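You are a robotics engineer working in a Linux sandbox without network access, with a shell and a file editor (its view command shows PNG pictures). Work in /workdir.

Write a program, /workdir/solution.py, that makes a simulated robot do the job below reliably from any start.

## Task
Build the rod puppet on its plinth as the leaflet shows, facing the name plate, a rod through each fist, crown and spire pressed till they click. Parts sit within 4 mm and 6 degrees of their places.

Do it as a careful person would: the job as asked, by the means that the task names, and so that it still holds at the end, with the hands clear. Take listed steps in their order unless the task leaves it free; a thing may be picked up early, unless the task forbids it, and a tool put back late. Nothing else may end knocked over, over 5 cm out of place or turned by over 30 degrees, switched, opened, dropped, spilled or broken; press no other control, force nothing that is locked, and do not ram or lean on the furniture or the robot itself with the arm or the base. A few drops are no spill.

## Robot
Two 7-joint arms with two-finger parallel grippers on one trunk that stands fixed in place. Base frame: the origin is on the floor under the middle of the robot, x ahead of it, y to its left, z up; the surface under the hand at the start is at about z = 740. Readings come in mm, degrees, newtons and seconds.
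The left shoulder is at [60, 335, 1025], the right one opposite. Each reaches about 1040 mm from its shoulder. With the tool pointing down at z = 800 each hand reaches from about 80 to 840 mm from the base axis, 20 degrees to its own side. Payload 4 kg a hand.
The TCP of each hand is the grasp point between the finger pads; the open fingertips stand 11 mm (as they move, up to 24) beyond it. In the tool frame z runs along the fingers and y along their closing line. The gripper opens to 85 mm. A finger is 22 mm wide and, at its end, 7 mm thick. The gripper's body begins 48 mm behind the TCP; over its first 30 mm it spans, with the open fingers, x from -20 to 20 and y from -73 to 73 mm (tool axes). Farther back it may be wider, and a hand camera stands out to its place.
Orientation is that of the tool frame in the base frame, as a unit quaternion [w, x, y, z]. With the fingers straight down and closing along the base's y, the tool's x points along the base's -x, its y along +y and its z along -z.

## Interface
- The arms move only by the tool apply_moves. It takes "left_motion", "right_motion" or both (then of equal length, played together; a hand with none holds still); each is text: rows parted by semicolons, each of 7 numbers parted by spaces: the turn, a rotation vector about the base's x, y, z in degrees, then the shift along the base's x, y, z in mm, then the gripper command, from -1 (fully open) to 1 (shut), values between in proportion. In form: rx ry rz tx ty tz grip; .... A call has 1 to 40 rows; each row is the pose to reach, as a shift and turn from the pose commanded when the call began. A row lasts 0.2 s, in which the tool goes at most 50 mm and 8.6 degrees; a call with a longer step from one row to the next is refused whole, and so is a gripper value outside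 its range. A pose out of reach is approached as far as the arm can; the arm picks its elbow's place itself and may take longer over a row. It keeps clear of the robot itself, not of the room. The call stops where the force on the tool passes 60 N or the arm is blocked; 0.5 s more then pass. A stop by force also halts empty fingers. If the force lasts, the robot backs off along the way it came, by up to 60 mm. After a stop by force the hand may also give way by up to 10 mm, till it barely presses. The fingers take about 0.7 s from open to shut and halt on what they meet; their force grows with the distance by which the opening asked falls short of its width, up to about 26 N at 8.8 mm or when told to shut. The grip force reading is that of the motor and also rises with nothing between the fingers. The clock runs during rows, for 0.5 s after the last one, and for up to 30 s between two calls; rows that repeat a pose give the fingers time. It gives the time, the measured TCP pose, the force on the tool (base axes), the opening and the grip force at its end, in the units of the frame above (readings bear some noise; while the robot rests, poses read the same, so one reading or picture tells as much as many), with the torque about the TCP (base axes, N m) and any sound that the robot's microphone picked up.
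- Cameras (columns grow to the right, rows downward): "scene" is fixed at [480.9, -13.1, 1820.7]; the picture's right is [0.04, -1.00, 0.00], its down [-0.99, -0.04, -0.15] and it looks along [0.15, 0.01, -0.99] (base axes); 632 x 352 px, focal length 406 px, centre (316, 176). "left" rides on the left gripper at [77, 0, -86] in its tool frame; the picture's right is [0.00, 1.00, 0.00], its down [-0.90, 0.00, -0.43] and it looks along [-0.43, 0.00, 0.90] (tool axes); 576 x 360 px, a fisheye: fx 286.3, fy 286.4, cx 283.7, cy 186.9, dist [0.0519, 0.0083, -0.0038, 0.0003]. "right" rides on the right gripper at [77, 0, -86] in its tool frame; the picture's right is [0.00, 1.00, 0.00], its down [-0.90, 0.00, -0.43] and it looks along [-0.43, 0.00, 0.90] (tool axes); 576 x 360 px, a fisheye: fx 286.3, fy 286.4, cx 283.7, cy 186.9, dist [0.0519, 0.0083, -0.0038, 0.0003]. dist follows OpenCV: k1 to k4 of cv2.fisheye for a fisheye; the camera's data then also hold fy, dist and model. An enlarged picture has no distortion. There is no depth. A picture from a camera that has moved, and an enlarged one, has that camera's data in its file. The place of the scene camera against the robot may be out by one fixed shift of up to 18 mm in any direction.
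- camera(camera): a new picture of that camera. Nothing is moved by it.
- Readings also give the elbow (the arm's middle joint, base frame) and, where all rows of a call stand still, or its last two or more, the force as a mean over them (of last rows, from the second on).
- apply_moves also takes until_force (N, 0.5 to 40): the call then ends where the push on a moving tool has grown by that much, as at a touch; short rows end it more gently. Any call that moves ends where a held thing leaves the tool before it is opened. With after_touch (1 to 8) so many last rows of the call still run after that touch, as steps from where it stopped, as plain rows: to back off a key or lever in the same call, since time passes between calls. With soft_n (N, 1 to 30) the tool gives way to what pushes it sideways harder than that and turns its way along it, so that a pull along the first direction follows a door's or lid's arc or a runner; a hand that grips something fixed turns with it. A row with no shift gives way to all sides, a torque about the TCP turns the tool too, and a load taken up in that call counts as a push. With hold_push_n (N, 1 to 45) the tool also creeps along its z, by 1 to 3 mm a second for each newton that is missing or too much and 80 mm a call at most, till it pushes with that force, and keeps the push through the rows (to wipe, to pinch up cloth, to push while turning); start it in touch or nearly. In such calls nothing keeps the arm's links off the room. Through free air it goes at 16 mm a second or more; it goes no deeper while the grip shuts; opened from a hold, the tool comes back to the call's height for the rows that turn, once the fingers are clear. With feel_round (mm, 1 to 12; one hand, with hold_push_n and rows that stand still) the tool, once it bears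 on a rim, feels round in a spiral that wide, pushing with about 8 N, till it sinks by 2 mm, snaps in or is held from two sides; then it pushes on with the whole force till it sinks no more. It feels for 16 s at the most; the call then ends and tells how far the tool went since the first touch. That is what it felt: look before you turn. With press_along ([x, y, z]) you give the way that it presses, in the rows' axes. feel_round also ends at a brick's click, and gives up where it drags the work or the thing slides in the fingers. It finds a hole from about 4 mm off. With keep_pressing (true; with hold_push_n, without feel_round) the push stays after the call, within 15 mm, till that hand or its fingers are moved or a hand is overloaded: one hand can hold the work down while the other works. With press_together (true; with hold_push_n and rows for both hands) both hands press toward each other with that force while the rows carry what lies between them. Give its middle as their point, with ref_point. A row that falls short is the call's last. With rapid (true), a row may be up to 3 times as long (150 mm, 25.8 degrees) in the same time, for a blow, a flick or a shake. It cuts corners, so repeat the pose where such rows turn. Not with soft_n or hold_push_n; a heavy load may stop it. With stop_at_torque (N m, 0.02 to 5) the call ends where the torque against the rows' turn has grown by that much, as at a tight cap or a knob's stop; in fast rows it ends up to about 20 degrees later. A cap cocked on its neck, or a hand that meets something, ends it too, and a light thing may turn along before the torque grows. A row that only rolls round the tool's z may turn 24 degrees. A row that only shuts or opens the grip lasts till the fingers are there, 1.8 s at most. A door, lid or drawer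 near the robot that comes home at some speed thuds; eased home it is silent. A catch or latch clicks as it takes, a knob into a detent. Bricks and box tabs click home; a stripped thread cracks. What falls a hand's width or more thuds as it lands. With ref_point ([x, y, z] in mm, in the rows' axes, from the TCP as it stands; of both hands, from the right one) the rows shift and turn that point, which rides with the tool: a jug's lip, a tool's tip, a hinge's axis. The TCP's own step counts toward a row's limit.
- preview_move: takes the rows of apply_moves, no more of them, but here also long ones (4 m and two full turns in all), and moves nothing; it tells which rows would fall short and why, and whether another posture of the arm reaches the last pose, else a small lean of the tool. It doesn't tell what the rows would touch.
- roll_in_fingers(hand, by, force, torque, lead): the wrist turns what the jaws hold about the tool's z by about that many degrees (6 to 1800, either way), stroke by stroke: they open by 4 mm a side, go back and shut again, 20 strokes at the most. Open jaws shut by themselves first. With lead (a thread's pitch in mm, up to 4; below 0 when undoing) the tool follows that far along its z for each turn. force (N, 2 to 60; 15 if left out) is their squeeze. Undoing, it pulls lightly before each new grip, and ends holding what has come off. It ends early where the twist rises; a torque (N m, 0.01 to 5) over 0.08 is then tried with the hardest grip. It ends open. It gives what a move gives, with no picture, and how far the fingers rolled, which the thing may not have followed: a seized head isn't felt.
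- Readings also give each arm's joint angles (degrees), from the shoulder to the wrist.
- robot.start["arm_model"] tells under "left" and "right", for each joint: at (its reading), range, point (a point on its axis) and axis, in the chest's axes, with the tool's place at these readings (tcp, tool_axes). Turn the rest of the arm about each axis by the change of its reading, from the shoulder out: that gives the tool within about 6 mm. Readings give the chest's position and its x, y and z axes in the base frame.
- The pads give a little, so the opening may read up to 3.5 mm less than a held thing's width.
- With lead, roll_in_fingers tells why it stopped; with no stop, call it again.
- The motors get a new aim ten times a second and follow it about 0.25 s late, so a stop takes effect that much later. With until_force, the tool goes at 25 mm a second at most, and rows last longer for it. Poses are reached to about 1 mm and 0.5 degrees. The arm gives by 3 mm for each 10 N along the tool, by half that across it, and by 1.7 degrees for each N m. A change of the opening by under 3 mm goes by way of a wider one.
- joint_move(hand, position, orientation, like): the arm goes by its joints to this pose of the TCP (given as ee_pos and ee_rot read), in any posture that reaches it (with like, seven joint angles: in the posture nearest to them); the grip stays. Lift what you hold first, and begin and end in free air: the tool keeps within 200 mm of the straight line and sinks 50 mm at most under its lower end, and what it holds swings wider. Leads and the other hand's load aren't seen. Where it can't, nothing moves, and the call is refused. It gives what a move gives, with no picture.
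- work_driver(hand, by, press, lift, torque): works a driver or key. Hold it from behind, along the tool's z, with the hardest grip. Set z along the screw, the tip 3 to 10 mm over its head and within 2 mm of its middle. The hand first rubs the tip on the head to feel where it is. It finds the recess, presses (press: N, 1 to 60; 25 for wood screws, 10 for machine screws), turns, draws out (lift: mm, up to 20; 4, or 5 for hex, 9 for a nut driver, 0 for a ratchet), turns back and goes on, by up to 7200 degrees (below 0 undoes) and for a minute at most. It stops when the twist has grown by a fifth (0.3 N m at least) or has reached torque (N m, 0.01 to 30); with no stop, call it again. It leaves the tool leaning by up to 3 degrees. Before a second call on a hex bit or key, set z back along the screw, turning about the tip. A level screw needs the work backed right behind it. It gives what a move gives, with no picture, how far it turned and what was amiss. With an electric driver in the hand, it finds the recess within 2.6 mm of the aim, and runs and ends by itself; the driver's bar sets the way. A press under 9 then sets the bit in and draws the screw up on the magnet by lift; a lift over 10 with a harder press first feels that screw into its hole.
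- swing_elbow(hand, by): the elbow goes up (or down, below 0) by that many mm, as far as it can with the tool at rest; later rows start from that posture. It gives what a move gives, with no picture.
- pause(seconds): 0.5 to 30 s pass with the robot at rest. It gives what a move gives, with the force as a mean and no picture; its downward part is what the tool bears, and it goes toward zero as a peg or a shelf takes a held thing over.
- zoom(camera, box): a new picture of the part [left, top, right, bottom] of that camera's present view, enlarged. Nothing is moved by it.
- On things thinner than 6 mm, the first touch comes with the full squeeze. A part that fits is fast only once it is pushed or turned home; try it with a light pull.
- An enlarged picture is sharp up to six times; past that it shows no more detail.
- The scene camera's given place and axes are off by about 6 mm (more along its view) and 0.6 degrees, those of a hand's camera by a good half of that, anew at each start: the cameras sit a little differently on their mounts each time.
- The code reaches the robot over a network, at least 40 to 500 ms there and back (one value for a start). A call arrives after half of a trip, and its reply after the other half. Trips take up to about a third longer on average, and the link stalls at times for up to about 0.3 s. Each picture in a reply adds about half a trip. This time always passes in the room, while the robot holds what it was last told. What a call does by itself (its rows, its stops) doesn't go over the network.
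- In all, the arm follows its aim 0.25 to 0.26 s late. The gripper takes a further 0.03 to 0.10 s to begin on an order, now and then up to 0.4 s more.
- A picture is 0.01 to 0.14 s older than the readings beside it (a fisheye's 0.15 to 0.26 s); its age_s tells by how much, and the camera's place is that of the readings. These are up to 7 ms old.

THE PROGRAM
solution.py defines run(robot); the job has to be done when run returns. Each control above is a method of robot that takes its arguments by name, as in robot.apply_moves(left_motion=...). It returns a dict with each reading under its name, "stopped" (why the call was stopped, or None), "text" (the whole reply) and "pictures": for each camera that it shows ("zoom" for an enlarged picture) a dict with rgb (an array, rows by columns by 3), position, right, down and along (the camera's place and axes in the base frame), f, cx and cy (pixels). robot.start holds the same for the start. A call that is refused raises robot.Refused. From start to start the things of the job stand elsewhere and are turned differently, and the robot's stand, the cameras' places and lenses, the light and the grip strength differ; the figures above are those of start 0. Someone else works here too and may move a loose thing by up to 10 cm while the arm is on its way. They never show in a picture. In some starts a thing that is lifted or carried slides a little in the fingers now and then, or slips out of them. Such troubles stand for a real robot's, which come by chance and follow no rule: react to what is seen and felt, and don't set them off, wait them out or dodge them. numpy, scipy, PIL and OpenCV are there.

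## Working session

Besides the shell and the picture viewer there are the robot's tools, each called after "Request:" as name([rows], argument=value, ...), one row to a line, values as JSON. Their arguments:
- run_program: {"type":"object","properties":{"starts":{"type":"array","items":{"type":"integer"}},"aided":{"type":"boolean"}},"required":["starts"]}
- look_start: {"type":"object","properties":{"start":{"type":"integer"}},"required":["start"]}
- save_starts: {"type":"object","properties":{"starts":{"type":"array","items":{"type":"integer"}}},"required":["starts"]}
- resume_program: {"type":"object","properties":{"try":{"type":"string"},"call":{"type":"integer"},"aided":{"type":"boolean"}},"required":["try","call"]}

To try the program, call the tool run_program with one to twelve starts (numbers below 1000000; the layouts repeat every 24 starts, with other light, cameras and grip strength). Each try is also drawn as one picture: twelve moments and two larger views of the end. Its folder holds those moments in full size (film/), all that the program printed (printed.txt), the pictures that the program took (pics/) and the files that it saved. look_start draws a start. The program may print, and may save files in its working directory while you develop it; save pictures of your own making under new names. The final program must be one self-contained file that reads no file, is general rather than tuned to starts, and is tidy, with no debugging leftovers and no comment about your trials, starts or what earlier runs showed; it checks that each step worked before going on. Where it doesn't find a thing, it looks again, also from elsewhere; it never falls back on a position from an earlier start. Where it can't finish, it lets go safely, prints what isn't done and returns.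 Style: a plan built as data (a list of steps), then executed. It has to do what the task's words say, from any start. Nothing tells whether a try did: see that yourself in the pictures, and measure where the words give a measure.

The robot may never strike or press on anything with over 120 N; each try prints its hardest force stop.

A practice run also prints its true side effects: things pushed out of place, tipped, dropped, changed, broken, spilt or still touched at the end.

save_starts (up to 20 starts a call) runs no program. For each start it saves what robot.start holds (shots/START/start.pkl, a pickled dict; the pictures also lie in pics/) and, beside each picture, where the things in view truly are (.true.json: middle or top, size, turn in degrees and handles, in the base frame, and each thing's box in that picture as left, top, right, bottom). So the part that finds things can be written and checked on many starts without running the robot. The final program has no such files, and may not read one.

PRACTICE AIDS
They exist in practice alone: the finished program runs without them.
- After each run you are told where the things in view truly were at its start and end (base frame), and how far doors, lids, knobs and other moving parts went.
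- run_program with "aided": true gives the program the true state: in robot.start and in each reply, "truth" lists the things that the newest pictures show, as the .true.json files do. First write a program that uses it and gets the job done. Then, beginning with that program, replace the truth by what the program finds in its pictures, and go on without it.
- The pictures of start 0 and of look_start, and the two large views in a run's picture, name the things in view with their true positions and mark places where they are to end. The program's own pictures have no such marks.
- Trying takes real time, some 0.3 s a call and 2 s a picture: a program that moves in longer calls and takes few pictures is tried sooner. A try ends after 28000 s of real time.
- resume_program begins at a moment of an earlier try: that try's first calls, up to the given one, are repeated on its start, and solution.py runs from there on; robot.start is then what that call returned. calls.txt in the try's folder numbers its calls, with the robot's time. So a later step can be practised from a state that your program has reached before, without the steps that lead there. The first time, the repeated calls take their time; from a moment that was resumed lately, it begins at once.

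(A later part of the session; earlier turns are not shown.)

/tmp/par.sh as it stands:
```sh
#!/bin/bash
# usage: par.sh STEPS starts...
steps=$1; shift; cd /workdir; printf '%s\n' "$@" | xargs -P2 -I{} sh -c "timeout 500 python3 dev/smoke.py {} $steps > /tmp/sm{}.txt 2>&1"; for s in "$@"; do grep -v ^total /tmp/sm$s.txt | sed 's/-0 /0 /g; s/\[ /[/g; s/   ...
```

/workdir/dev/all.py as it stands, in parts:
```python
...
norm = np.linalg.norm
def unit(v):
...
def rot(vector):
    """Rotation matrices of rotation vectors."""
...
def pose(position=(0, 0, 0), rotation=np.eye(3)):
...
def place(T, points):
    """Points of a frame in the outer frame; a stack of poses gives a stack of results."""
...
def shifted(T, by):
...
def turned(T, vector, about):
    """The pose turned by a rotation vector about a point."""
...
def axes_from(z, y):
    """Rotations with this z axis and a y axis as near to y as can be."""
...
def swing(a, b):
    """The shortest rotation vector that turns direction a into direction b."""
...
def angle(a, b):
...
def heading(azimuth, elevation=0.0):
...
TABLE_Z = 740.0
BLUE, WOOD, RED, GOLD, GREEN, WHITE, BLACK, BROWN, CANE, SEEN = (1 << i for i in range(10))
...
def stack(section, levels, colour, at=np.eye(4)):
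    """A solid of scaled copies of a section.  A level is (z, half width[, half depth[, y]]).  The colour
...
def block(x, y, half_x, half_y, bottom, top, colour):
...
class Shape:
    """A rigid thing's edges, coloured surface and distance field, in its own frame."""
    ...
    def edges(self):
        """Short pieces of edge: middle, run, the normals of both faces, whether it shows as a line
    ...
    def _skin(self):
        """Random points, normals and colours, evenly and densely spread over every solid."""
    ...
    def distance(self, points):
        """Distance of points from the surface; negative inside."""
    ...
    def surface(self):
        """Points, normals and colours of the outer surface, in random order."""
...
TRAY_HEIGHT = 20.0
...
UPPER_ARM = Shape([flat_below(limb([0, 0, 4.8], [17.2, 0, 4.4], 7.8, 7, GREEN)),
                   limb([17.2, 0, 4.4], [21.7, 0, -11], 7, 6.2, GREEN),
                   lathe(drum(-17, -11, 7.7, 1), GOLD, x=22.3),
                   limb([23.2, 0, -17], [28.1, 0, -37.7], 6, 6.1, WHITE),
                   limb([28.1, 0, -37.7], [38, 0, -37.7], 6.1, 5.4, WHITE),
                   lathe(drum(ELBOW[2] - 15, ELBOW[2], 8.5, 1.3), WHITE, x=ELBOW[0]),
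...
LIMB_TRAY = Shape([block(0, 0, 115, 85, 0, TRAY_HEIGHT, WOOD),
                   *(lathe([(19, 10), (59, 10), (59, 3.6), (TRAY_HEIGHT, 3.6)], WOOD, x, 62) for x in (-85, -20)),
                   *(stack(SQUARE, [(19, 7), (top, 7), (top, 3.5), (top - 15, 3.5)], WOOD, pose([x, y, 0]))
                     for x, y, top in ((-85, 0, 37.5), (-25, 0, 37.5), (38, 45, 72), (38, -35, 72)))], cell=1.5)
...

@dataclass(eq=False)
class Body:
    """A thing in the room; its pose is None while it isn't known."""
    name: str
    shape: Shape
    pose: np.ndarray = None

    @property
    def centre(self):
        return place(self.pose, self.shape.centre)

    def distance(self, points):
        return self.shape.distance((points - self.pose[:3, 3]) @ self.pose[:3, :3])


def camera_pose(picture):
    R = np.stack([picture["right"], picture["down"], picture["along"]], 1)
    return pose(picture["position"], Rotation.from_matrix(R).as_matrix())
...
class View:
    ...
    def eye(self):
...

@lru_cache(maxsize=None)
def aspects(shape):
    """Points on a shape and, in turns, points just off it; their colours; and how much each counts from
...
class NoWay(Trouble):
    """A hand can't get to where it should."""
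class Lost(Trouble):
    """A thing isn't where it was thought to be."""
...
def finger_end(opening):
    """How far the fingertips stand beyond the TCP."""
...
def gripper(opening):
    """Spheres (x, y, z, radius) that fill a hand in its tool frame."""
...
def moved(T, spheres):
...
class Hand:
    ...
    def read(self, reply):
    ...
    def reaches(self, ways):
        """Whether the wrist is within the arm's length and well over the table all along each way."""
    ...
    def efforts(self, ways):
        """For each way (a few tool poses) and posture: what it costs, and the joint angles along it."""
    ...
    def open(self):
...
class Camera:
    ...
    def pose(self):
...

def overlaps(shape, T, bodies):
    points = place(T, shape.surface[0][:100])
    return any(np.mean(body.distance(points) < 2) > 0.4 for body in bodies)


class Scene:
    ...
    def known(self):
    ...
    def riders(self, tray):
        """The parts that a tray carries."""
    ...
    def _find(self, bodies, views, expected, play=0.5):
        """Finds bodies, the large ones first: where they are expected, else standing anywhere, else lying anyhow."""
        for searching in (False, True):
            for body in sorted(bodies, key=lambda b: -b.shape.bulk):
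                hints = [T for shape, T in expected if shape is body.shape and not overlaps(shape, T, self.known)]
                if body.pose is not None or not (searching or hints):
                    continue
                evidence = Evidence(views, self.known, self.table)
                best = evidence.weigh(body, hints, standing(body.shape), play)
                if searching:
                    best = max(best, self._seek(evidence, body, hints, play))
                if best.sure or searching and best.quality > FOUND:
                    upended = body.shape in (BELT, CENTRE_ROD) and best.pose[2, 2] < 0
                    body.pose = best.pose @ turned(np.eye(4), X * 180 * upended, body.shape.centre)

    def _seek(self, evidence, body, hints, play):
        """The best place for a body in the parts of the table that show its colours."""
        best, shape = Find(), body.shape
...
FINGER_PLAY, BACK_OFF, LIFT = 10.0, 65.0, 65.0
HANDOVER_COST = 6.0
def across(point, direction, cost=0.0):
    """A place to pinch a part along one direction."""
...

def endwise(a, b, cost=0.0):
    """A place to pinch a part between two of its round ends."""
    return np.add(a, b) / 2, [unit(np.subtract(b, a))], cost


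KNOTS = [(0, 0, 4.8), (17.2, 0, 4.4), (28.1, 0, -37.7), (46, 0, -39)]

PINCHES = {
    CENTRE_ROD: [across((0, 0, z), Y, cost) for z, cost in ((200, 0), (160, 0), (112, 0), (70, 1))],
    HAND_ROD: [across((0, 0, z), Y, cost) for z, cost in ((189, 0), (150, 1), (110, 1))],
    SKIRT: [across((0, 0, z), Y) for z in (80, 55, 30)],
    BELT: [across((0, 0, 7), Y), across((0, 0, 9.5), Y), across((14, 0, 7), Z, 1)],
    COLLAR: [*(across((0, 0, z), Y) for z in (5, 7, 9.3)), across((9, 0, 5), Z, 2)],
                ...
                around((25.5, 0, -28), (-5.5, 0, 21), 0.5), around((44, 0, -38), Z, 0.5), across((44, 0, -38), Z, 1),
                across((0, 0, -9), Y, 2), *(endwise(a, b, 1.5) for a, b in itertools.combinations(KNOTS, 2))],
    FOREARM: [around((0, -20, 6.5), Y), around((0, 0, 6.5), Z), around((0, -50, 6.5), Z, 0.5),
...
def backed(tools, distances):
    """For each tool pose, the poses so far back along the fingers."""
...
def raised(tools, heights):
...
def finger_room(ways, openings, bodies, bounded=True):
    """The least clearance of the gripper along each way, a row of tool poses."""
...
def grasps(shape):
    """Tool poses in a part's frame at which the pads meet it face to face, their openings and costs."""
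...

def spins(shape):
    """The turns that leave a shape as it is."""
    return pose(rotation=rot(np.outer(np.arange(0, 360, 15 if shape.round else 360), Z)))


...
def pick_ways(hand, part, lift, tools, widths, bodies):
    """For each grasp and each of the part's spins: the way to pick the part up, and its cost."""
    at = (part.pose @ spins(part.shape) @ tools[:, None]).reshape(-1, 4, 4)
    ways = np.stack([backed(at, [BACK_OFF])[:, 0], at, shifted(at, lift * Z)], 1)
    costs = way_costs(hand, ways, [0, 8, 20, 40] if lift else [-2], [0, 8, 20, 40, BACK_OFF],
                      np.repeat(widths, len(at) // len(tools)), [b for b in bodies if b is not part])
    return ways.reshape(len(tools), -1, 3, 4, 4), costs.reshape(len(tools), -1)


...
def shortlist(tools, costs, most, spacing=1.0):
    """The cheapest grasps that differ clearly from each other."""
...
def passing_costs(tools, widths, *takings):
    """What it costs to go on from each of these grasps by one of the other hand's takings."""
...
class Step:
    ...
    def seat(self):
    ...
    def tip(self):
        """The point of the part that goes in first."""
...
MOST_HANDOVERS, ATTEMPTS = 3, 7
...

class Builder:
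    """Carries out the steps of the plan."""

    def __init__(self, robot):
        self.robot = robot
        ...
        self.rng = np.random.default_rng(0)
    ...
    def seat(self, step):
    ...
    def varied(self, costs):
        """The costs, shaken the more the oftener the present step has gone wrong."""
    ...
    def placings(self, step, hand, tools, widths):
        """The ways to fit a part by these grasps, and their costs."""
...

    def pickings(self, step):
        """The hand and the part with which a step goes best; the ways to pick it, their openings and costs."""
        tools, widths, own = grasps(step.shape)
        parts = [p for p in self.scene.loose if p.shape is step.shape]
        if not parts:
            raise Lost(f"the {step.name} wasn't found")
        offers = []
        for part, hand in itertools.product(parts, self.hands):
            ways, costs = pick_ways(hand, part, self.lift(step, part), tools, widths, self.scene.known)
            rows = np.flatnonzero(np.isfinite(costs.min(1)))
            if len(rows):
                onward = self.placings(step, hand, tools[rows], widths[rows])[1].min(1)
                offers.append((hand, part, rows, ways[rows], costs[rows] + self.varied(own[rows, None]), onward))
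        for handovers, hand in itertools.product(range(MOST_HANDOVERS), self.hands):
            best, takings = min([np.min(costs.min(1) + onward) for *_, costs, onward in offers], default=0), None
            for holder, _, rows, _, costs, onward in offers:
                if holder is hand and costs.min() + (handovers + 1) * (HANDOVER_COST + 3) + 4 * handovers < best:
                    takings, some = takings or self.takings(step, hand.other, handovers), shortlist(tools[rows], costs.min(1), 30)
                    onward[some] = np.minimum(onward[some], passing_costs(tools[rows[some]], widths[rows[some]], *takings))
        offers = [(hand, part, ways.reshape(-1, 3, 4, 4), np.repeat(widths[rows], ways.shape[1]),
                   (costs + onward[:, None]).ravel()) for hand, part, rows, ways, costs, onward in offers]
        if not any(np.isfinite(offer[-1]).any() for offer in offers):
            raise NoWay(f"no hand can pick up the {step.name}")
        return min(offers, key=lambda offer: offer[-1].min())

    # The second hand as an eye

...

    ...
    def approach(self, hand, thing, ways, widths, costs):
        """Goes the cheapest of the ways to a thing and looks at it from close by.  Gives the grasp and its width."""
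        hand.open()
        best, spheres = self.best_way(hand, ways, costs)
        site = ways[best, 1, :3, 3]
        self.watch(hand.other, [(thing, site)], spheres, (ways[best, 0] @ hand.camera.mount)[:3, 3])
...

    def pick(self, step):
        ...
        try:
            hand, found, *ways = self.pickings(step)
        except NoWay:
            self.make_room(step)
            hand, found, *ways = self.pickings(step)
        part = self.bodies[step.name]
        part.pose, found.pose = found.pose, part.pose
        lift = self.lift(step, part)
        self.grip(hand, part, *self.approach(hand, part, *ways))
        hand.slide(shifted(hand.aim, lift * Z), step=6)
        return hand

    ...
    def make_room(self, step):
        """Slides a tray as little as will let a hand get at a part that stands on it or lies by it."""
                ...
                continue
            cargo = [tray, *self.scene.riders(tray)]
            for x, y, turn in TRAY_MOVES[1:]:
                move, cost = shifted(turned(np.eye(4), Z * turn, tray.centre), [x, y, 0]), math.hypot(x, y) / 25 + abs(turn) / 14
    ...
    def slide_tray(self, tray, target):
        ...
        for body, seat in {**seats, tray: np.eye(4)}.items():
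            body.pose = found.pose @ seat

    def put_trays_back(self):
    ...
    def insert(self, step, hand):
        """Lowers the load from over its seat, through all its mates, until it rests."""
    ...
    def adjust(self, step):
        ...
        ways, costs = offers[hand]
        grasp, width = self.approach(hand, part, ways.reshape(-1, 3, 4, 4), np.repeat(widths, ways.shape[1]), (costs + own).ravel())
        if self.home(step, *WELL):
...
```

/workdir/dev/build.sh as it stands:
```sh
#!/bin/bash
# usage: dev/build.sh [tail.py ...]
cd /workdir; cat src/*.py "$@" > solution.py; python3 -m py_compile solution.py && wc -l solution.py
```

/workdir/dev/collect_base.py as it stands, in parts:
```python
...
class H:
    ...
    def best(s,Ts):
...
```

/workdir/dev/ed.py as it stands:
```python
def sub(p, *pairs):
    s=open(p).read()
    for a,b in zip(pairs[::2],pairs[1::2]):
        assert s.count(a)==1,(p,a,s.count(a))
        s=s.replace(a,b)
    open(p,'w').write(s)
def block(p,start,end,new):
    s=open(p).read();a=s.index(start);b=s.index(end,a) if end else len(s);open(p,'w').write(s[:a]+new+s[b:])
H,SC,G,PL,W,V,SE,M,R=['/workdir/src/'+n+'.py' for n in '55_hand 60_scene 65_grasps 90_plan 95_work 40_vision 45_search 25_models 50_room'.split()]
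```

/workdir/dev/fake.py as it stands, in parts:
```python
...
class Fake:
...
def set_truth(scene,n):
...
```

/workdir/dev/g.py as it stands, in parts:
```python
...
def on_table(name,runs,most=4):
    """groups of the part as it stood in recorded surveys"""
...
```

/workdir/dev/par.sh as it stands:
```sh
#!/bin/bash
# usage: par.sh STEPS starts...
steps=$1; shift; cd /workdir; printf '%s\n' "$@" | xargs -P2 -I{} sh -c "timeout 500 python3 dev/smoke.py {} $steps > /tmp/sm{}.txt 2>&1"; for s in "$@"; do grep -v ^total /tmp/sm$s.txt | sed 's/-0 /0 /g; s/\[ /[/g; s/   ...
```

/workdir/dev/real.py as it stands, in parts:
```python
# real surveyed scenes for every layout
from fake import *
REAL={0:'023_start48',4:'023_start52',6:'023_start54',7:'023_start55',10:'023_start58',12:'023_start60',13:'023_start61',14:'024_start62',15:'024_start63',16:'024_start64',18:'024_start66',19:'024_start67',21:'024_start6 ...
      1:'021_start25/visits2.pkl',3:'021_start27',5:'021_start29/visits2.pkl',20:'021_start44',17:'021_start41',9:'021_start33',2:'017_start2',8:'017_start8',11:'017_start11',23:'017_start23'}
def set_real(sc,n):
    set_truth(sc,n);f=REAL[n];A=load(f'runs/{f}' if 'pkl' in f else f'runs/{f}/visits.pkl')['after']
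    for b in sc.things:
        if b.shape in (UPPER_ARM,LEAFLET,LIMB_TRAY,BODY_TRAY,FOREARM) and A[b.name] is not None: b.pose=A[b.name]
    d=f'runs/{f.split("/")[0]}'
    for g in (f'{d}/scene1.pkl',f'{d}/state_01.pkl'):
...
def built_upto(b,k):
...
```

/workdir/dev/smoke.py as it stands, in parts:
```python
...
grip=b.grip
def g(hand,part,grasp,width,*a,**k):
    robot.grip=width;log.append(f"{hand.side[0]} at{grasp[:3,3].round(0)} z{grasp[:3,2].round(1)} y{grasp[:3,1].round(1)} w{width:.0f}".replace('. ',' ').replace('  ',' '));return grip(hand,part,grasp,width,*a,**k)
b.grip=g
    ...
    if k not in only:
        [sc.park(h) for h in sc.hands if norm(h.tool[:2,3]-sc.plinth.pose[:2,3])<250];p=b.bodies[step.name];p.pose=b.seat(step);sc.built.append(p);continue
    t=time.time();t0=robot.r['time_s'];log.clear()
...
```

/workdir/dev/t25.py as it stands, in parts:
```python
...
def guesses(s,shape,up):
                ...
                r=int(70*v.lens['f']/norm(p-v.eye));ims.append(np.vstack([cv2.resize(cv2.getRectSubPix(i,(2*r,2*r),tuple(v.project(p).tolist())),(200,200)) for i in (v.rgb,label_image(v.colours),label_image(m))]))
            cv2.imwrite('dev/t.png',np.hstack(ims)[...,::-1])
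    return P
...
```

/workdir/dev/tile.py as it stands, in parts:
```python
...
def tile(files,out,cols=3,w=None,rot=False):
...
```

```bash
cd /workdir; cat > dev/t27.py <<'EOF'
from real import *
tools,widths,own=grasps(UPPER_ARM)
ims=[]
for n in map(int,sys.argv[1:]):
    robot=Fake(n);b=Builder(robot);sc=b.scene;set_real(sc,n);built_upto(b,6)
    tray=sc.trays[0];im=np.full((330,400,3),255,'u1');k=1.35
    P=np.vstack([np.c_[place(x.pose,x.shape._skin[:60000,:3]),np.full(len(x.shape._skin[:60000]),i)] for i,x in enumerate(sc.known) if norm(x.centre-tray.centre)<230 and x is not sc.leaflet])
    P=P[np.argsort(P[:,2])];c=tray.centre+[0,-30,0]
    for x,y,z,i in P:
        u,v=int(200-(y-c[1])*k),int(165-(x-c[0])*k)
        if 0<=u<399 and 0<=v<329: im[v:v+2,u:u+2]=(0,int(np.clip((z-735)*5,0,255)),0) if sc.known[int(i)].shape is UPPER_ARM else (int(np.clip(250-(z-740)*2.5,0,255)),150,150)
    cv2.putText(im,str(n),(5,20),0,.7,(0,0,0));ims.append(im)
    for part in [p for p in sc.loose if p.shape is UPPER_ARM and angle(p.pose[:3,2],Z)>20]:
        at=part.pose@tools;h=sc.hands[1];down=-at[:,2,2]>.6
        ways=np.stack([backed(at,[BACK_OFF])[:,0],at,shifted(at,65*Z)],1);W=backed(at,[0,8,20,40,65])
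        e=np.where(h.reaches(ways),h.efforts(ways)[0].min(1),np.inf);others=[x for x in sc.known if x is not part]
        flat=Body('flat',Shape([block(0,0,115,85,0,TRAY_HEIGHT,WOOD)],cell=1.5),tray.pose) if not ims[1:] else Body('flat',flat.shape,tray.pose)
        f0=finger_room(W,widths+10,[flat]);f1=finger_room(W,widths+10,[tray]);f2=finger_room(W,widths+10,others);f3=finger_room(raised(at,[0,8,20,40]),widths,others)
        print(n,part.centre.round(),f'low {place(part.pose,part.shape.cloud)[:,2].min()-tray.pose[2,3]:.1f} down',down.sum(),'effort',(down&np.isfinite(e)).sum(),'floor',(f0>1).sum(),'+posts',(f1>1).sum(),'+others',(f2>1).sum(),'+carry',((f2>1)&(f3>1)).sum(),'+effort',((f2>1)&(f3>1)&np.isfinite(e)).sum(),'| floor>-1',(f0>-1).sum(),(f2>-1).sum())
while len(ims)%3: ims.append(ims[0]*0)
cv2.imwrite('dev/t.png',np.vstack([np.hstack(ims[i:i+3]) for i in range(0,len(ims),3)]))
EOF
python3 dev/t27.py 0 1 6 12 14 17 19 22 16
```

```text
0 [ 614. -481.  769.] low 19.6 down 46 effort 36 floor 1 +posts 1 +others 1 +carry 1 +effort 0 | floor>-1 23 15
1 [ 597. -425.  769.] low 19.2 down 46 effort 42 floor 9 +posts 3 +others 0 +carry 0 +effort 0 | floor>-1 22 3
1 [ 590. -469.  761.] low -0.7 down 360 effort 176 floor 0 +posts 0 +others 0 +carry 0 +effort 0 | floor>-1 4 1
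6 [ 631. -416.  770.] low 20.0 down 46 effort 38 floor 21 +posts 2 +others 2 +carry 0 +effort 0 | floor>-1 27 4
12 [ 558. -451.  761.] low -0.1 down 58 effort 52 floor 0 +posts 0 +others 0 +carry 0 +effort 0 | floor>-1 12 9
14 [ 602. -506.  770.] low 19.1 down 46 effort 38 floor 4 +posts 4 +others 4 +carry 0 +effort 0 | floor>-1 24 19
14 [ 690. -459.  770.] low 19.1 down 46 effort 28 floor 6 +posts 6 +others 5 +carry 2 +effort 2 | floor>-1 21 13
17 [ 725. -407.  770.] low 19.6 down 46 effort 22 floor 16 +posts 2 +others 0 +carry 0 +effort 0 | floor>-1 26 0
17 [ 730. -469.  772.] low 17.5 down 292 effort 34 floor 12 +posts 12 +others 8 +carry 8 +effort 0 | floor>-1 16 8
19 [ 594. -334.  769.] low 20.3 down 46 effort 36 floor 21 +posts 4 +others 3 +carry 3 +effort 3 | floor>-1 25 6
19 [ 686. -370.  769.] low 20.1 down 46 effort 28 floor 4 +posts 0 +others 0 +carry 0 +effort 0 | floor>-1 22 6
22 [ 708. -487.  760.] low 0.8 down 344 effort 316 floor 0 +posts 0 +others 0 +carry 0 +effort 0 | floor>-1 4 0
16 [ 666. -513.  769.] low 20.0 down 46 effort 24 floor 18 +posts 4 +others 1 +carry 1 +effort 1 | floor>-1 18 1
```

View /workdir/dev/t.png

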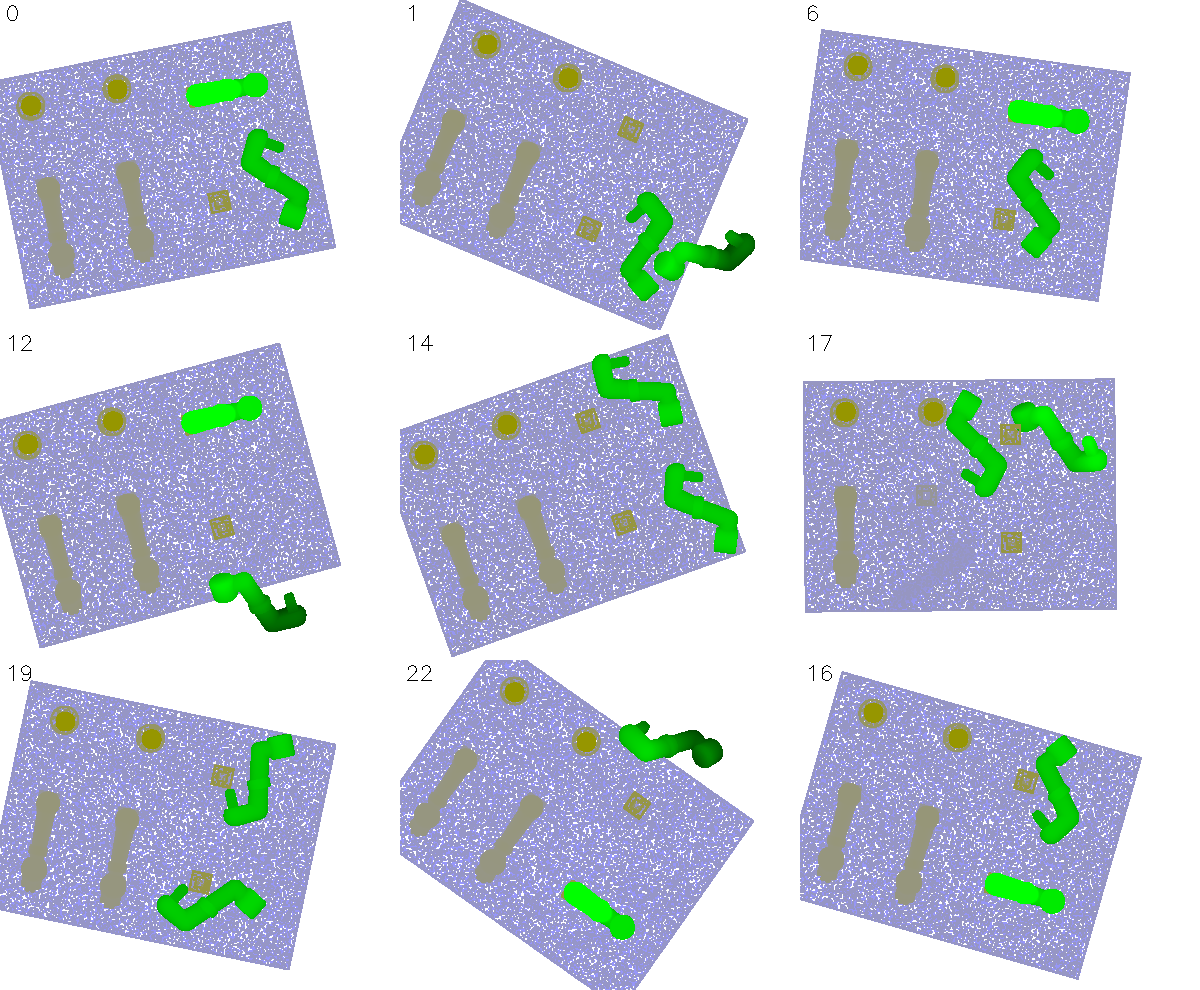

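```bash
cd /workdir; cat > dev/t28.py <<'EOF'
from lib import *
tools,widths,own=grasps(UPPER_ARM)
for i in np.flatnonzero(tools[:,1,2]>.9)[::2]:
    T=tools[i];tip=place(T,[0,0,finger_end(widths[i])])
    print('tip',tip.round(1),'z',T[:3,2],'y',T[:3,1],f'w {widths[i]:.1f} own {own[i]:.1f}','low',(-moved(T,gripper(round(widths[i]+10)))[:,1]-gripper(round(widths[i]+10))[:,3]).min().round(1))
b=Body('',LIMB_TRAY,np.eye(4));print([b.distance(np.array([0,-20,20+z])).round(2) for z in np.arange(-1,6,.5)])
EOF
python3 dev/t28.py
```

```text
tip [-2.2  7.3 -0.7] z [ 0.26  0.97 -0.  ] y [0. 0. 1.] w 26.6 own 2.1 low -9.5
tip [-4.   6.  -0.7] z [ 0.  1. -0.] y [0. 0. 1.] w 26.6 own 2.2 low -5.5
tip [-5.3  4.2 -0.7] z [-0.26  0.97 -0.  ] y [0. 0. 1.] w 26.6 own 2.3 low -6.4
tip [ 35.9   7.3 -29.7] z [-0.07  0.97  0.25] y [-0.97  0.   -0.25] w 31.3 own 2.1 low -9.0
tip [ 36.3   6.  -31.4] z [0. 1. 0.] y [-0.97  0.   -0.25] w 31.3 own 2.7 low -5.0
tip [ 36.7   4.2 -32.7] z [ 0.07  0.97 -0.25] y [-0.97  0.   -0.25] w 31.3 own 3.2 low -5.9
tip [ 51.3   4.2 -37.5] z [0.26 0.97 0.  ] y [0. 0. 1.] w 15.0 own 2.3 low -6.9
tip [ 50.    6.  -37.5] z [0. 1. 0.] y [0. 0. 1.] w 15.0 own 2.4 low -6.0
tip [ 48.2   7.3 -37.5] z [-0.26  0.97  0.  ] y [0. 0. 1.] w 15.0 own 2.4 low -10.0
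[np.float64(0.0), np.float64(0.0), np.float64(0.0), np.float64(1.11), np.float64(1.11), np.float64(1.11), np.float64(2.55), np.float64(2.55), np.float64(2.55), np.float64(4.03), np.float64(4.03), np.float64(4.03), np.float64(5.52), np.float64(5.52)]
```

```bash
cd /workdir; cat > /tmp/e5.py <<'EOF'
import sys; sys.path.insert(0,'/workdir/dev')
from ed import *
block(G,'''def endwise(a, b, cost=0.0):''','''PINCHES = {''','')
sub(G,"""                across((0, 0, -9), Y, 2), *(endwise(a, b, 1.5) for a, b in itertools.combinations(KNOTS, 2))],""","""                across((0, 0, -9), Y, 2)],""")
block(G,"@lru_cache(maxsize=None)\ndef grasps(shape):","def spins(shape):",'''def pinches(shape, site, frames, pads, cost):
    """The grasps of a shape round a site, with the tool turned in these ways and its fingertips so far
    beyond and beside the site, at which the pads meet it face to face."""
    skin = np.vstack([shape.surface[0][:3000], shape.edges[0]]) - site
    x, y, z = np.moveaxis((skin[norm(skin, axis=1) < 50] @ frames).astype(np.float32), -1, 0)
    weight = (shape.surface[0].mean(0) - site) @ frames
    for depth, side in pads:
        under = np.array([(abs(x - side) < 11 + k) & (abs(z - depth + 18.5) < 18.5 + k) for k in (-3.5, 0, 2)])
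        reach = np.array([np.where(under, way, -99).max(-1) for way in (y, -y)])
        high, low, slope = reach[0, 1], -reach[1, 1], (np.diff(reach, axis=1) / [[3.5], [2]]).max((0, 1))
        contacts = under[1] & np.array([y > high[:, None] - 0.4, y < low[:, None] + 0.4])
        spots = np.array([np.sum(contacts * v, -1) / (contacts.sum(-1) + 1e-9) for v in (x, z)])
        off, (aside, ahead), width = norm(spots[:, 0] - spots[:, 1], axis=0), spots.mean(1), high - low
        costs = (cost + off / 3 + 3 * slope + abs(aside - side) / 8 + np.clip(9 - depth + ahead, 0, None) / 4
                 + np.hypot(weight[:, 0] - aside, weight[:, 2] - ahead) / 60)
        for k in np.flatnonzero((off < np.clip(width / 6, 3, 6)) & (slope < 0.45) & (width > 4) & (width < 78)):
            tcp = site + frames[k] @ [side, (high[k] + low[k]) / 2, depth - finger_end(width[k])]
            yield pose(tcp, frames[k]), width[k], costs[k]


def usable(shape, found):
    """The tool poses, openings and costs of the grasps that leave the fingers room, each either way round."""
    tools, widths, costs = map(np.array, zip(*found))
    clear = finger_room(backed(tools, [0, 10, 25]), widths + FINGER_PLAY, [Body("", shape, np.eye(4))], False) > 1.5
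    return np.vstack([tools[clear], tools[clear] * [-1, -1, 1, 1]]), np.tile(widths[clear], 2), np.tile(costs[clear], 2)


@lru_cache(maxsize=None)
def grasps(shape):
    """Tool poses in a part's frame at which it can be held well, their openings and costs."""
    found, pads = [], ((3, 0), (5, 0), (11, 0), (19, 0), (6, 6), (6, -6))
    for site, closings, cost in PINCHES[shape]:
        for closing in closings:
            frames = rot(np.outer(np.arange(0, 360, 15), closing)) @ axes_from(closing, X if closing[2] > 0.9 else Z)
            found += pinches(shape, site, frames[..., [1, 2, 0]], pads, cost)
    return usable(shape, found)


def grasps_for(part):
    """The grasps of a part's shape and, if it has fallen over, those from above with level fingertips."""
    shape, R = part.shape, part.pose[:3, :3]
    if R[2, 2] > 0.98:
        return grasps(shape)
    sites = [site for site, _, _ in PINCHES[shape]]
    exact = [np.cross(np.cross(ways[0], ways[-1]), R[2]) if len(ways) > 1 else ways[0] for _, ways, _ in PINCHES[shape]]
    exact = [np.cross(Z, R[2])] + [way for way in exact if norm(way) > 0.1 and abs(unit(way) @ R[2]) < 0.2]
    closings = unit(np.vstack([heading(np.arange(0, 180, 10)) @ R, *exact]))
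    frames = axes_from(np.cross(closings, np.cross(closings, R[2])), closings)
    frames = (frames[:, None] @ rot(np.outer([0, 12, -12, 27, -27], Y))).reshape(-1, 3, 3)
    pads = list(itertools.product((3.5, 5.5, 11), (0, 4, -4, 8, -8)))
    found = [grasp for site in sites for grasp in pinches(shape, site, frames, pads, 1.0)]
    return tuple(map(np.concatenate, zip(grasps(shape), usable(shape, found)))) if found else grasps(shape)


''')
sub(SC,"""                    body.pose = best.pose @ turned(np.eye(4), X * 180 * upended, body.shape.centre)
""","""                    body.pose = best.pose @ turned(np.eye(4), X * 180 * upended, body.shape.centre)
                    if body in self.trays:
                        body.pose = on_table(body.pose)
""","""def overlaps(shape""","""def on_table(T):
    return pose([*T[:2, 3], TABLE_Z], rot(swing(T[:3, 2], Z)) @ T[:3, :3])


def overlaps(shape""")
sub(W,"            body.pose = found.pose @ seat\n","            body.pose = on_table(found.pose) @ seat\n")
EOF
python3 /tmp/e5.py && dev/build.sh dev/tail.py
cat > dev/t26.py <<'EOF'
from real import *
for n in map(int,sys.argv[1:]):
    robot=Fake(n);b=Builder(robot);sc=b.scene;set_real(sc,n);built_upto(b,6);grasps(UPPER_ARM)
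    for part in [p for p in sc.loose if p.shape is UPPER_ARM and p.pose[2,2]<.98]:
        out=[];t=time.time();tools,widths,own=grasps_for(part);t=time.time()-t
        for h in sc.hands:
            c=pick_ways(h,part,65,tools,widths,sc.known)[1].min(1)+own;i=c.argmin()
            out.append(f'{h.side[0]} {np.isfinite(c).sum():3}'+(f' best {c[i]:.1f} own {own[i]:.1f} w{widths[i]:.0f} tip{place(tools[i],[0,0,finger_end(widths[i])]).round()} y{tools[i,:3,1].round(1)} {angle((part.pose@tools[i])[:3,2],-Z):.0f}deg' if np.isfinite(c[i]) else ''))
        print(n,part.centre.round(),f'tilt {angle(part.pose[:3,2],Z):3.0f} n {len(tools)} {t:.1f}s',*out,sep=' | ')
EOF
sed -i 's/        if b.shape in (UPPER_ARM,LEAFLET,LIMB_TRAY,BODY_TRAY,FOREARM) and A\[b.name\] is not None: b.pose=A\[b.name\]/        if b.shape in (UPPER_ARM,LEAFLET,LIMB_TRAY,BODY_TRAY,FOREARM) and A[b.name] is not None: b.pose=on_table(A[b.name]) if b in sc.trays else A[b.name]/' dev/real.py
(python3 dev/t26.py 0 1 3 4 5 6 7 10 12 13 > /tmp/a.txt 2>&1 &); python3 dev/t26.py 14 15 16 17 18 19 20 21 22; sleep 5; cat /tmp/a.txt
```

```text
2613 solution.py
14 | [ 602. -506.  770.] | tilt  91 n 5810 8.3s | l   0 | r 911 best 2.6 own 2.5 w15 tip[ 49.  -3. -38.] y[-0. -0. -1.] 12deg
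14 | [ 690. -459.  770.] | tilt  90 n 5758 8.1s | l   0 | r 778 best 2.5 own 2.3 w15 tip[ 48.  -6. -38.] y[-0. -0. -1.] 0deg
15 | [ 588. -487.  770.] | tilt  87 n 5296 8.0s | l   0 | r 1156 best 2.4 own 2.3 w15 tip[ 47.  -6. -38.] y[0. 0. 1.] 3deg
15 | [ 681. -478.  771.] | tilt  95 n 4608 8.8s | l   0 | r 599 best 2.3 own 2.0 w27 tip[-2. -7. -1.] y[0. 0. 1.] 6deg
16 | [ 666. -513.  769.] | tilt  90 n 5768 8.4s | l   0 | r 326 best 2.6 own 2.6 w15 tip[ 48.  -4. -38.] y[0. 0. 1.] 0deg
17 | [ 725. -407.  770.] | tilt  91 n 5810 7.8s | l   0 | r  73 best 4.4 own 3.7 w33 tip[ 9. -3. -2.] y[-0.7 -0.  -0.8] 12deg
17 | [ 730. -469.  772.] | tilt 114 n 2246 6.4s | l   0 | r  10 best 4.0 own 3.4 w16 tip[ 27.   3. -19.] y[ 0.7 -0.7  0.3] 12deg
18 | [ 619. -383.  770.] | tilt  87 n 5442 6.5s | l   3 best 3.8 own 2.3 w15 tip[ 36.   2. -38.] y[-0. -0. -1.] 55deg | r 951 best 2.5 own 2.3 w15 tip[ 47.  -6. -38.] y[0. 0. 1.] 3deg
19 | [ 594. -334.  769.] | tilt  90 n 5782 6.9s | l   8 best 5.4 own 4.2 w31 tip[10. -1. -3.] y[ 1.  -0.   0.3] 27deg | r 449 best 2.6 own 2.6 w15 tip[ 48.  -4. -38.] y[ 0. -0.  1.] 0deg
19 | [ 686. -370.  769.] | tilt  92 n 5528 6.6s | l   0 | r 180 best 2.8 own 2.5 w15 tip[ 48.  -3. -38.] y[0. 0. 1.] 2deg
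20 | [ 565. -433.  750.] | tilt  90 n 5816 7.1s | l   1 best 4.8 own 2.1 w27 tip[10. -2. -1.] y[-0. -0. -1.] 61deg | r 1333 best 2.6 own 2.4 w15 tip[ 48.   6. -37.] y[ 0.  0. -1.] 0deg
21 | [ 641. -454.  767.] | tilt  87 n 5034 7.0s | l   0 | r 418 best 2.8 own 2.5 w15 tip[ 48.  -3. -38.] y[0. 0. 1.] 12deg
22 | [ 708. -487.  760.] | tilt  48 n 3082 7.7s | l   0 | r   0
0 | [ 614. -481.  769.] | tilt  89 n 5736 7.4s | l   0 | r 618 best 3.4 own 2.5 w15 tip[ 49.  -3. -38.] y[-0. -0. -1.] 12deg
1 | [ 597. -425.  769.] | tilt  90 n 5816 8.3s | l   0 | r 193 best 4.8 own 2.4 w27 tip[-6.  2. -1.] y[0. 0. 1.] 29deg
1 | [ 590. -469.  761.] | tilt 135 n 3220 8.3s | l   0 | r   8 best 5.8 own 5.7 w14 tip[ 23.  -1. -20.] y[ 0.8 -0.5  0.2] 12deg
3 | [ 730. -459.  766.] | tilt  84 n 2738 8.6s | l   0 | r  24 best 3.4 own 2.3 w15 tip[ 47.  -6. -38.] y[0. 0. 1.] 14deg
4 | [ 617. -390.  769.] | tilt  81 n 4670 7.8s | l   0 | r 828 best 2.6 own 2.3 w15 tip[ 47.  -6. -38.] y[0. 0. 1.] 9deg
5 | [ 692. -486.  750.] | tilt  91 n 5742 8.6s | l   0 | r 352 best 2.6 own 2.6 w15 tip[ 48.   3. -38.] y[0. 0. 1.] 1deg
6 | [ 631. -416.  770.] | tilt  90 n 5802 7.5s | l   0 | r 527 best 4.0 own 3.7 w31 tip[ 39.  -5. -43.] y[-1.   0.  -0.3] 0deg
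7 | [ 607. -472.  768.] | tilt  75 n 5954 6.0s | l   4 best 2.5 own 1.9 w17 tip[ 41.   0. -34.] y[0. 1. 0.] 76deg | r 2710 best 1.2 own 1.2 w17 tip[ 33.   0. -41.] y[0. 1. 0.] 6deg
10 | [ 714. -468.  769.] | tilt  90 n 5914 6.8s | l   0 | r 1040 best 2.8 own 2.5 w15 tip[ 49.  -3. -38.] y[0. 0. 1.] 12deg
12 | [ 558. -451.  761.] | tilt 124 n 3610 6.0s | l   0 | r 804 best 3.9 own 3.3 w31 tip[ 37.   5. -30.] y[ 0.9 -0.2  0.2] 0deg
13 | [ 573. -339.  762.] | tilt 119 n 3478 6.9s | l   4 best 3.6 own 2.4 w15 tip[ 36.  -2. -38.] y[0. 0. 1.] 62deg | r 768 best 3.3 own 2.7 w31 tip[ 36.   6. -30.] y[-0.9  0.1 -0.3] 0deg
```

```bash
cd /workdir; cat > dev/t29.py <<'EOF'
from real import *
for n in map(int,sys.argv[1:]):
    robot=Fake(n);b=Builder(robot);sc=b.scene;set_real(sc,n);built_upto(b,6)
    for part in [p for p in sc.loose if p.shape is UPPER_ARM and angle(p.pose[:3,2],Z)>20]:
        tools,widths,own=grasps_for(part);at=part.pose@tools;h=sc.hands[1]
        ways=np.stack([backed(at,[BACK_OFF])[:,0],at,shifted(at,65*Z)],1);W=backed(at,[0,8,20,40,65])
        e=np.where(h.reaches(ways),h.efforts(ways)[0].min(1),np.inf);ok=np.isfinite(e)
        f={'bounds':finger_room(W,widths+10,[])}
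        ok&=f['bounds']>1
        print(n,part.centre.round(),place(part.pose,[[0,0,4],[17,0,4],[28,0,-38],[44,0,-38]]).round().tolist(),'effort',np.isfinite(e).sum(),'bounds',(f['bounds']>1).sum(),'both',ok.sum())
        for x in sc.known:
            if x is not part and norm(x.centre-part.centre)<400:
                r=finger_room(W[ok],widths[ok]+10,[x],False)
                if (r<=1).any(): print('   ',x.name,x.centre.round(),'passes',(r>1).sum(),'best',r.max().round(1))
EOF
python3 dev/t29.py 22 17 1; python3 dev/arms.py 024_start70 visits.pkl
```

```text
22 [ 708. -487.  760.] [[715.0, -459.0, 767.0], [704.0, -471.0, 772.0], [713.0, -505.0, 747.0], [702.0, -516.0, 751.0]] effort 1764 bounds 795 both 694
    limb tray [ 648. -406.  776.] passes 0 best -1.0
    centre rod [ 716. -126.  857.] passes 670 best 10.0
    skirt [ 716. -126.  818.] passes 674 best 10.0
    belt [ 716. -126.  872.] passes 670 best 10.0
    torso [ 727. -128.  909.] passes 670 best 10.0
    left upper arm [ 585. -435.  795.] passes 622 best 10.0
    left forearm [ 638. -369.  777.] passes 630 best 10.0
    right forearm [ 673. -320.  777.] passes 670 best 10.0
    left hand rod [ 747. -373.  860.] passes 630 best 10.0
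    right hand rod [ 710. -426.  860.] passes 377 best 10.0
17 [ 725. -407.  770.] [[696.0, -412.0, 770.0], [710.0, -421.0, 770.0], [741.0, -391.0, 771.0], [755.0, -399.0, 771.0]] effort 2650 bounds 4021 both 2612
    limb tray [ 688. -395.  776.] passes 200 best 4.9
    centre rod [652. -54. 857.] passes 2610 best 10.0
    belt [652. -54. 872.] passes 2610 best 10.0
    torso [642. -49. 909.] passes 2608 best 10.0
    left forearm [ 658. -310.  779.] passes 2607 best 10.0
    right forearm [ 633. -369.  747.] passes 2611 best 10.0
    left hand rod [ 750. -310.  860.] passes 2508 best 10.0
    right hand rod [ 750. -375.  860.] passes 1006 best 10.0
17 [ 730. -469.  772.] [[715.0, -495.0, 776.0], [713.0, -481.0, 767.0], [748.0, -457.0, 778.0], [746.0, -443.0, 770.0]] effort 346 bounds 650 both 288
    limb tray [ 688. -395.  776.] passes 10 best 10.0
    left upper arm [ 725. -407.  770.] passes 271 best 10.0
    left forearm [ 658. -310.  779.] passes 285 best 10.0
    left hand rod [ 750. -310.  860.] passes 215 best 10.0
    right hand rod [ 750. -375.  860.] passes 91 best 10.0
1 [ 597. -425.  769.] [[628.0, -425.0, 769.0], [615.0, -436.0, 769.0], [579.0, -412.0, 769.0], [567.0, -422.0, 769.0]] effort 3702 bounds 4004 both 3662
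    limb tray [ 656. -361.  776.] passes 599 best 6.0
    right upper arm [ 590. -469.  761.] passes 2142 best 10.0
    left forearm [ 662. -271.  778.] passes 3660 best 10.0
    right forearm [ 638. -326.  778.] passes 3658 best 10.0
    left hand rod [ 746. -307.  860.] passes 3560 best 10.0
    right hand rod [ 721. -367.  860.] passes 3307 best 10.0
1 [ 590. -469.  761.] [[598.0, -496.0, 752.0], [586.0, -485.0, 748.0], [593.0, -452.0, 776.0], [582.0, -441.0, 772.0]] effort 1738 bounds 1515 both 1418
    limb tray [ 656. -361.  776.] passes 798 best 10.0
    left upper arm [ 597. -425.  769.] passes 34 best 10.0
    right forearm [ 638. -326.  778.] passes 1378 best 10.0
    left hand rod [ 746. -307.  860.] passes 1395 best 10.0
    right hand rod [ 721. -367.  860.] passes 1392 best 10.0
[708.0, -487.0, 760.0] 48 [np.float64(137.5), np.float64(0.5)]
[585.0, -436.0, 795.0] 3 [np.float64(0.7), np.float64(137.7)]
```

View /workdir/dev/t.png

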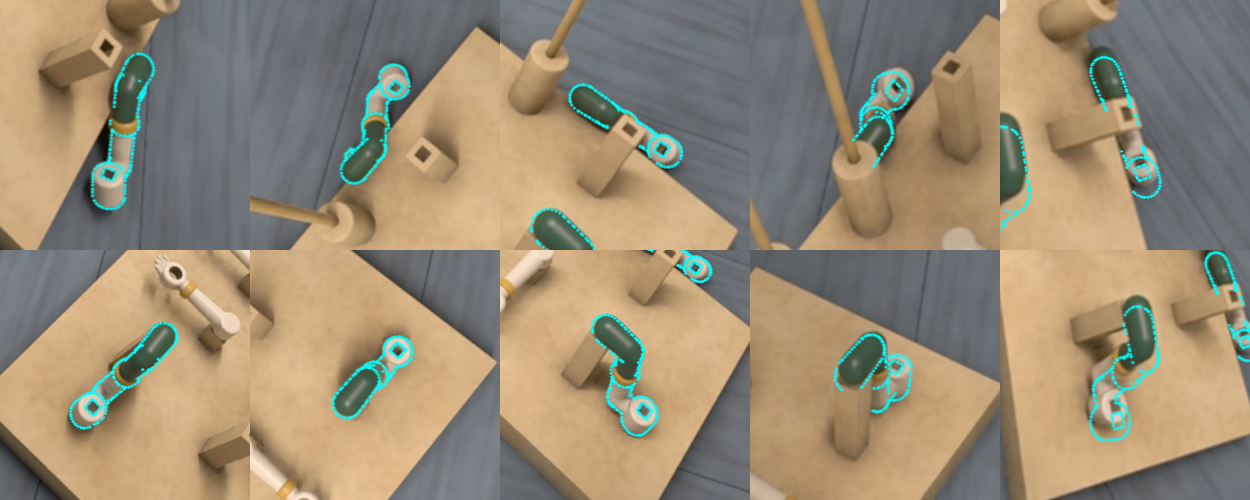

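```bash
cd /workdir; cat > /tmp/e6.py <<'EOF'
import sys; sys.path.insert(0,'/workdir/dev')
from ed import *
block(G,"def grasps_for(part):","def spins(shape):",'''@lru_cache(maxsize=8)
def level_grasps(shape, up):
    """The grasps of a shape, and more that come from above with level fingertips when it lies this way up."""
    up, sites = unit(up), [site for site, _, _ in PINCHES[shape]]
    exact = [np.cross(np.cross(ways[0], ways[-1]), up) if len(ways) > 1 else ways[0] for _, ways, _ in PINCHES[shape]]
    closings = unit([*heading(np.arange(0, 180, 10)) @ axes_from(up, [0.6, 0.48, 0.64]).T,
                     *(way for way in exact if norm(way) > 0.1 and abs(unit(way) @ up) < 0.2)])
    frames = axes_from(np.cross(closings, np.cross(closings, up)), closings)
    frames = (frames[:, None] @ rot(np.outer([0, 12, -12, 27, -27], Y))).reshape(-1, 3, 3)
    pads = list(itertools.product((3.5, 5.5, 11), (0, 4, -4, 8, -8)))
    found = [grasp for site in sites for grasp in pinches(shape, site, frames, pads, 1.0)]
    return tuple(map(np.concatenate, zip(grasps(shape), usable(shape, found)))) if found else grasps(shape)


def grasps_for(part):
    up = part.pose[2, :3]
    return grasps(part.shape) if part.shape.round or up[2] > 0.98 else level_grasps(part.shape, tuple(up.round(2)))


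''')
sub(G,"""    at = (part.pose @ spins(part.shape) @ tools[:, None]).reshape(-1, 4, 4)
""","""    level = pose(rotation=rot(Z * math.degrees(math.atan2(part.pose[2, 1], part.pose[2, 0])) * part.shape.round))
    at = (part.pose @ level @ spins(part.shape) @ tools[:, None]).reshape(-1, 4, 4)
""")
block(W,"    def pickings(self, step):","    # The second hand as an eye",'''    def pickings(self, step):
        """The offer of a hand and a part with which a step goes best."""
        parts, offers = [p for p in self.scene.loose if p.shape is step.shape], []
        if not parts:
            raise Lost(f"the {step.name} wasn't found")
        for part, hand in itertools.product(parts, self.hands):
            tools, widths, own = grasps_for(part)
            ways, costs = pick_ways(hand, part, self.lift(step, part), tools, widths, self.scene.known)
            costs += self.varied(own)[:, None]
            if len(rows := shortlist(tools, costs.min(1), 500, 0.4)):
                onward = self.placings(step, hand, tools[rows], widths[rows])[1].min(1)
                offers.append(Offer(hand, part, tools[rows], widths[rows], ways[rows], costs[rows], onward))
        for handovers, hand in itertools.product(range(MOST_HANDOVERS), self.hands):
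            best = min([offer.totals.min() for offer in offers], default=0)
            least = (handovers + 1) * (HANDOVER_COST + 3) + 4 * handovers
            hopeful = [offer for offer in offers if offer.hand is hand and offer.costs.min() + least < best]
            takings = hopeful and self.takings(step, hand.other, handovers)
            for offer in hopeful:
                rows = shortlist(offer.tools, offer.costs.min(1), 30)
                passing = passing_costs(offer.tools[rows], offer.widths[rows], *takings)
                offer.onward[rows] = np.minimum(offer.onward[rows], passing)
        if not any(np.isfinite(offer.totals).any() for offer in offers):
            raise NoWay(f"no hand can pick up the {step.name}")
        return min(offers, key=lambda offer: offer.totals.min())

''')
sub(W,'''class Builder:''','''@dataclass
class Offer:
    """The grasps by which a hand can take a part; for each its ways there, their costs and the cost of going on."""
    hand: Hand
    part: Body
    tools: np.ndarray
    widths: np.ndarray
    ways: np.ndarray
    costs: np.ndarray
    onward: np.ndarray

    @property
    def totals(self):
        return self.costs + self.onward[:, None]


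class Builder:''','''            hand, found, *ways = self.pickings(step)
        except NoWay:
            self.make_room(step)
            hand, found, *ways = self.pickings(step)
        part = self.bodies[step.name]
        part.pose, found.pose = found.pose, part.pose
        lift = self.lift(step, part)
        self.grip(hand, part, *self.approach(hand, part, *ways))
''','''            offer = self.pickings(step)
        except NoWay:
            self.make_room(step)
            offer = self.pickings(step)
        hand, part = offer.hand, self.bodies[step.name]
        part.pose, offer.part.pose = offer.part.pose, part.pose
        lift = self.lift(step, part)
        self.grip(hand, part, *self.approach(hand, part, offer.ways, offer.widths, offer.totals))
''','''        """Goes the cheapest of the ways to a thing and looks at it from close by.  Gives the grasp and its width."""
        hand.open()
''','''        """Goes the cheapest of the ways to a thing and looks at it from close by.  Gives the grasp and its width."""
        ways, widths, costs = ways.reshape(-1, 3, 4, 4), np.repeat(widths, costs.size // len(widths)), costs.ravel()
        hand.open()
''','''self.approach(hand, part, ways.reshape(-1, 3, 4, 4), np.repeat(widths, ways.shape[1]), (costs + own).ravel())''','''self.approach(hand, part, ways, widths, costs + own)''')
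block(W,'''        tools, widths, own = grasps(step.shape)
        rows = shortlist(tools, own, 90)''','''            cargo = [tray, *self.scene.riders(tray)]
            for x, y''','''        offers = []
        for part, tray in itertools.product(self.scene.loose, self.scene.trays):
            if part.shape is not step.shape or tray.pose is None or tray.distance(part.centre) > 70:
                continue
            tools, widths, own = grasps_for(part)
            room = finger_room(backed(part.pose @ tools, [0]), widths, [])
            rows = shortlist(tools, np.where((room > 1) | step.shape.round, own, np.inf), 90)
            tools, widths = tools[rows], widths[rows]
            onward = {hand: own[rows] + np.minimum(self.placings(step, hand, tools, widths)[1].min(1), 2 * HANDOVER_COST)
                      for hand in self.hands}
''')
EOF
python3 /tmp/e6.py && dev/build.sh dev/tail.py
python3 - <<'EOF'
p='/workdir/dev/smoke.py';s=open(p).read()
s=s.replace("from fake import *","from real import *").replace("set_truth(sc,n)","set_real(sc,n)")
s=s.replace("""p=b.bodies[step.name];p.pose=b.seat(step);sc.built.append(p);continue""","""p=b.bodies[step.name];p.pose=b.seat(step);sc.built.append(p);continue""")
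s=s.replace("robot.grip=width;log","robot.grip=width;robot.r['heard']='snap';log")
open(p,'w').write(s)
p='/workdir/dev/real.py';s=open(p).read()
s=s.replace("1:'021_start25/visits2.pkl'","1:'021_start25/visits2.pkl'").replace("    d=f'runs/","    if n==5: b=next(b for b in sc.parts if b.shape is UPPER_ARM and b.pose[2,3]>850);b.pose=sc.trays[0].pose@pose([38,-35,72])\n    d=f'runs/")
open(p,'w').write(s)
EOF
timeout 570 dev/par.sh 6,7 22 17 1 0 6 19
```

```text
2635 solution.py
22 left upper arm cpu 14 sim 47 r at[31 0 -8] z[-0.3 0 -1 ] y[0 1 -0] w15
22 right upper arm cpu 19 sim 80 TRAY [-25. 0] 0 | r at[35 -35 62] z[0.5 0 -0.9] y[0 1 -0] w14 | r at[49 13 -26] z[-0.3 -0.7 -0.7] y[0 0.7 -0.7] w21
17 left upper arm cpu 28 sim 83 r at[-12 -13 -1] z[0.5 0.9 0 ] y[0 0 -1] w27 | l at[57 14 -38] z[-0.9 -0.5 0 ] y[0 0 -1] w15
17 right upper arm cpu 19 sim 76 r at[2 18 -1] z[0 -1 0] y[0 0 -1] w27 | l at[45 -19 -38] z[0.3 1 0 ] y[0 0 1] w15
1 left upper arm cpu 22 sim 48 r at[42 -19 -44] z[0 1 0] y[-0.9 0 -0.4] w31
1 right upper arm cpu 19 sim 84 r at[40 -13 -51] z[0.2 0.7 0.7] y[0.1 -0.7 0.7] w22 | l at[33 0 9] z[-1 0 -0.3] y[0 -1 0] w15
0 left upper arm cpu 16 sim 52 r at[31 0 -8] z[-0.3 0 -1 ] y[0 1 0] w15
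0 right upper arm cpu 29 sim 62 r at[44 21 -37] z[0.2 -1 0 ] y[0 0 -1] w15
6 left upper arm cpu 14 sim 47 r at[31 0 -8] z[-0.3 0 -1 ] y[0 1 0] w15
6 right upper arm cpu 25 sim 55 r at[40 19 -43] z[0 -1 -0] y[-1 0 -0.3] w31
19 left upper arm cpu 26 sim 83 r at[9 19 2] z[0 -1 -0] y[-1 0 -0.3] w31 | l at[40 -19 -38] z[0.5 0.9 0 ] y[0 0 -1] w15
19 right upper arm cpu 22 sim 63 r at[47 21 -38] z[0 -1 0] y[0 0 -1] w15
```

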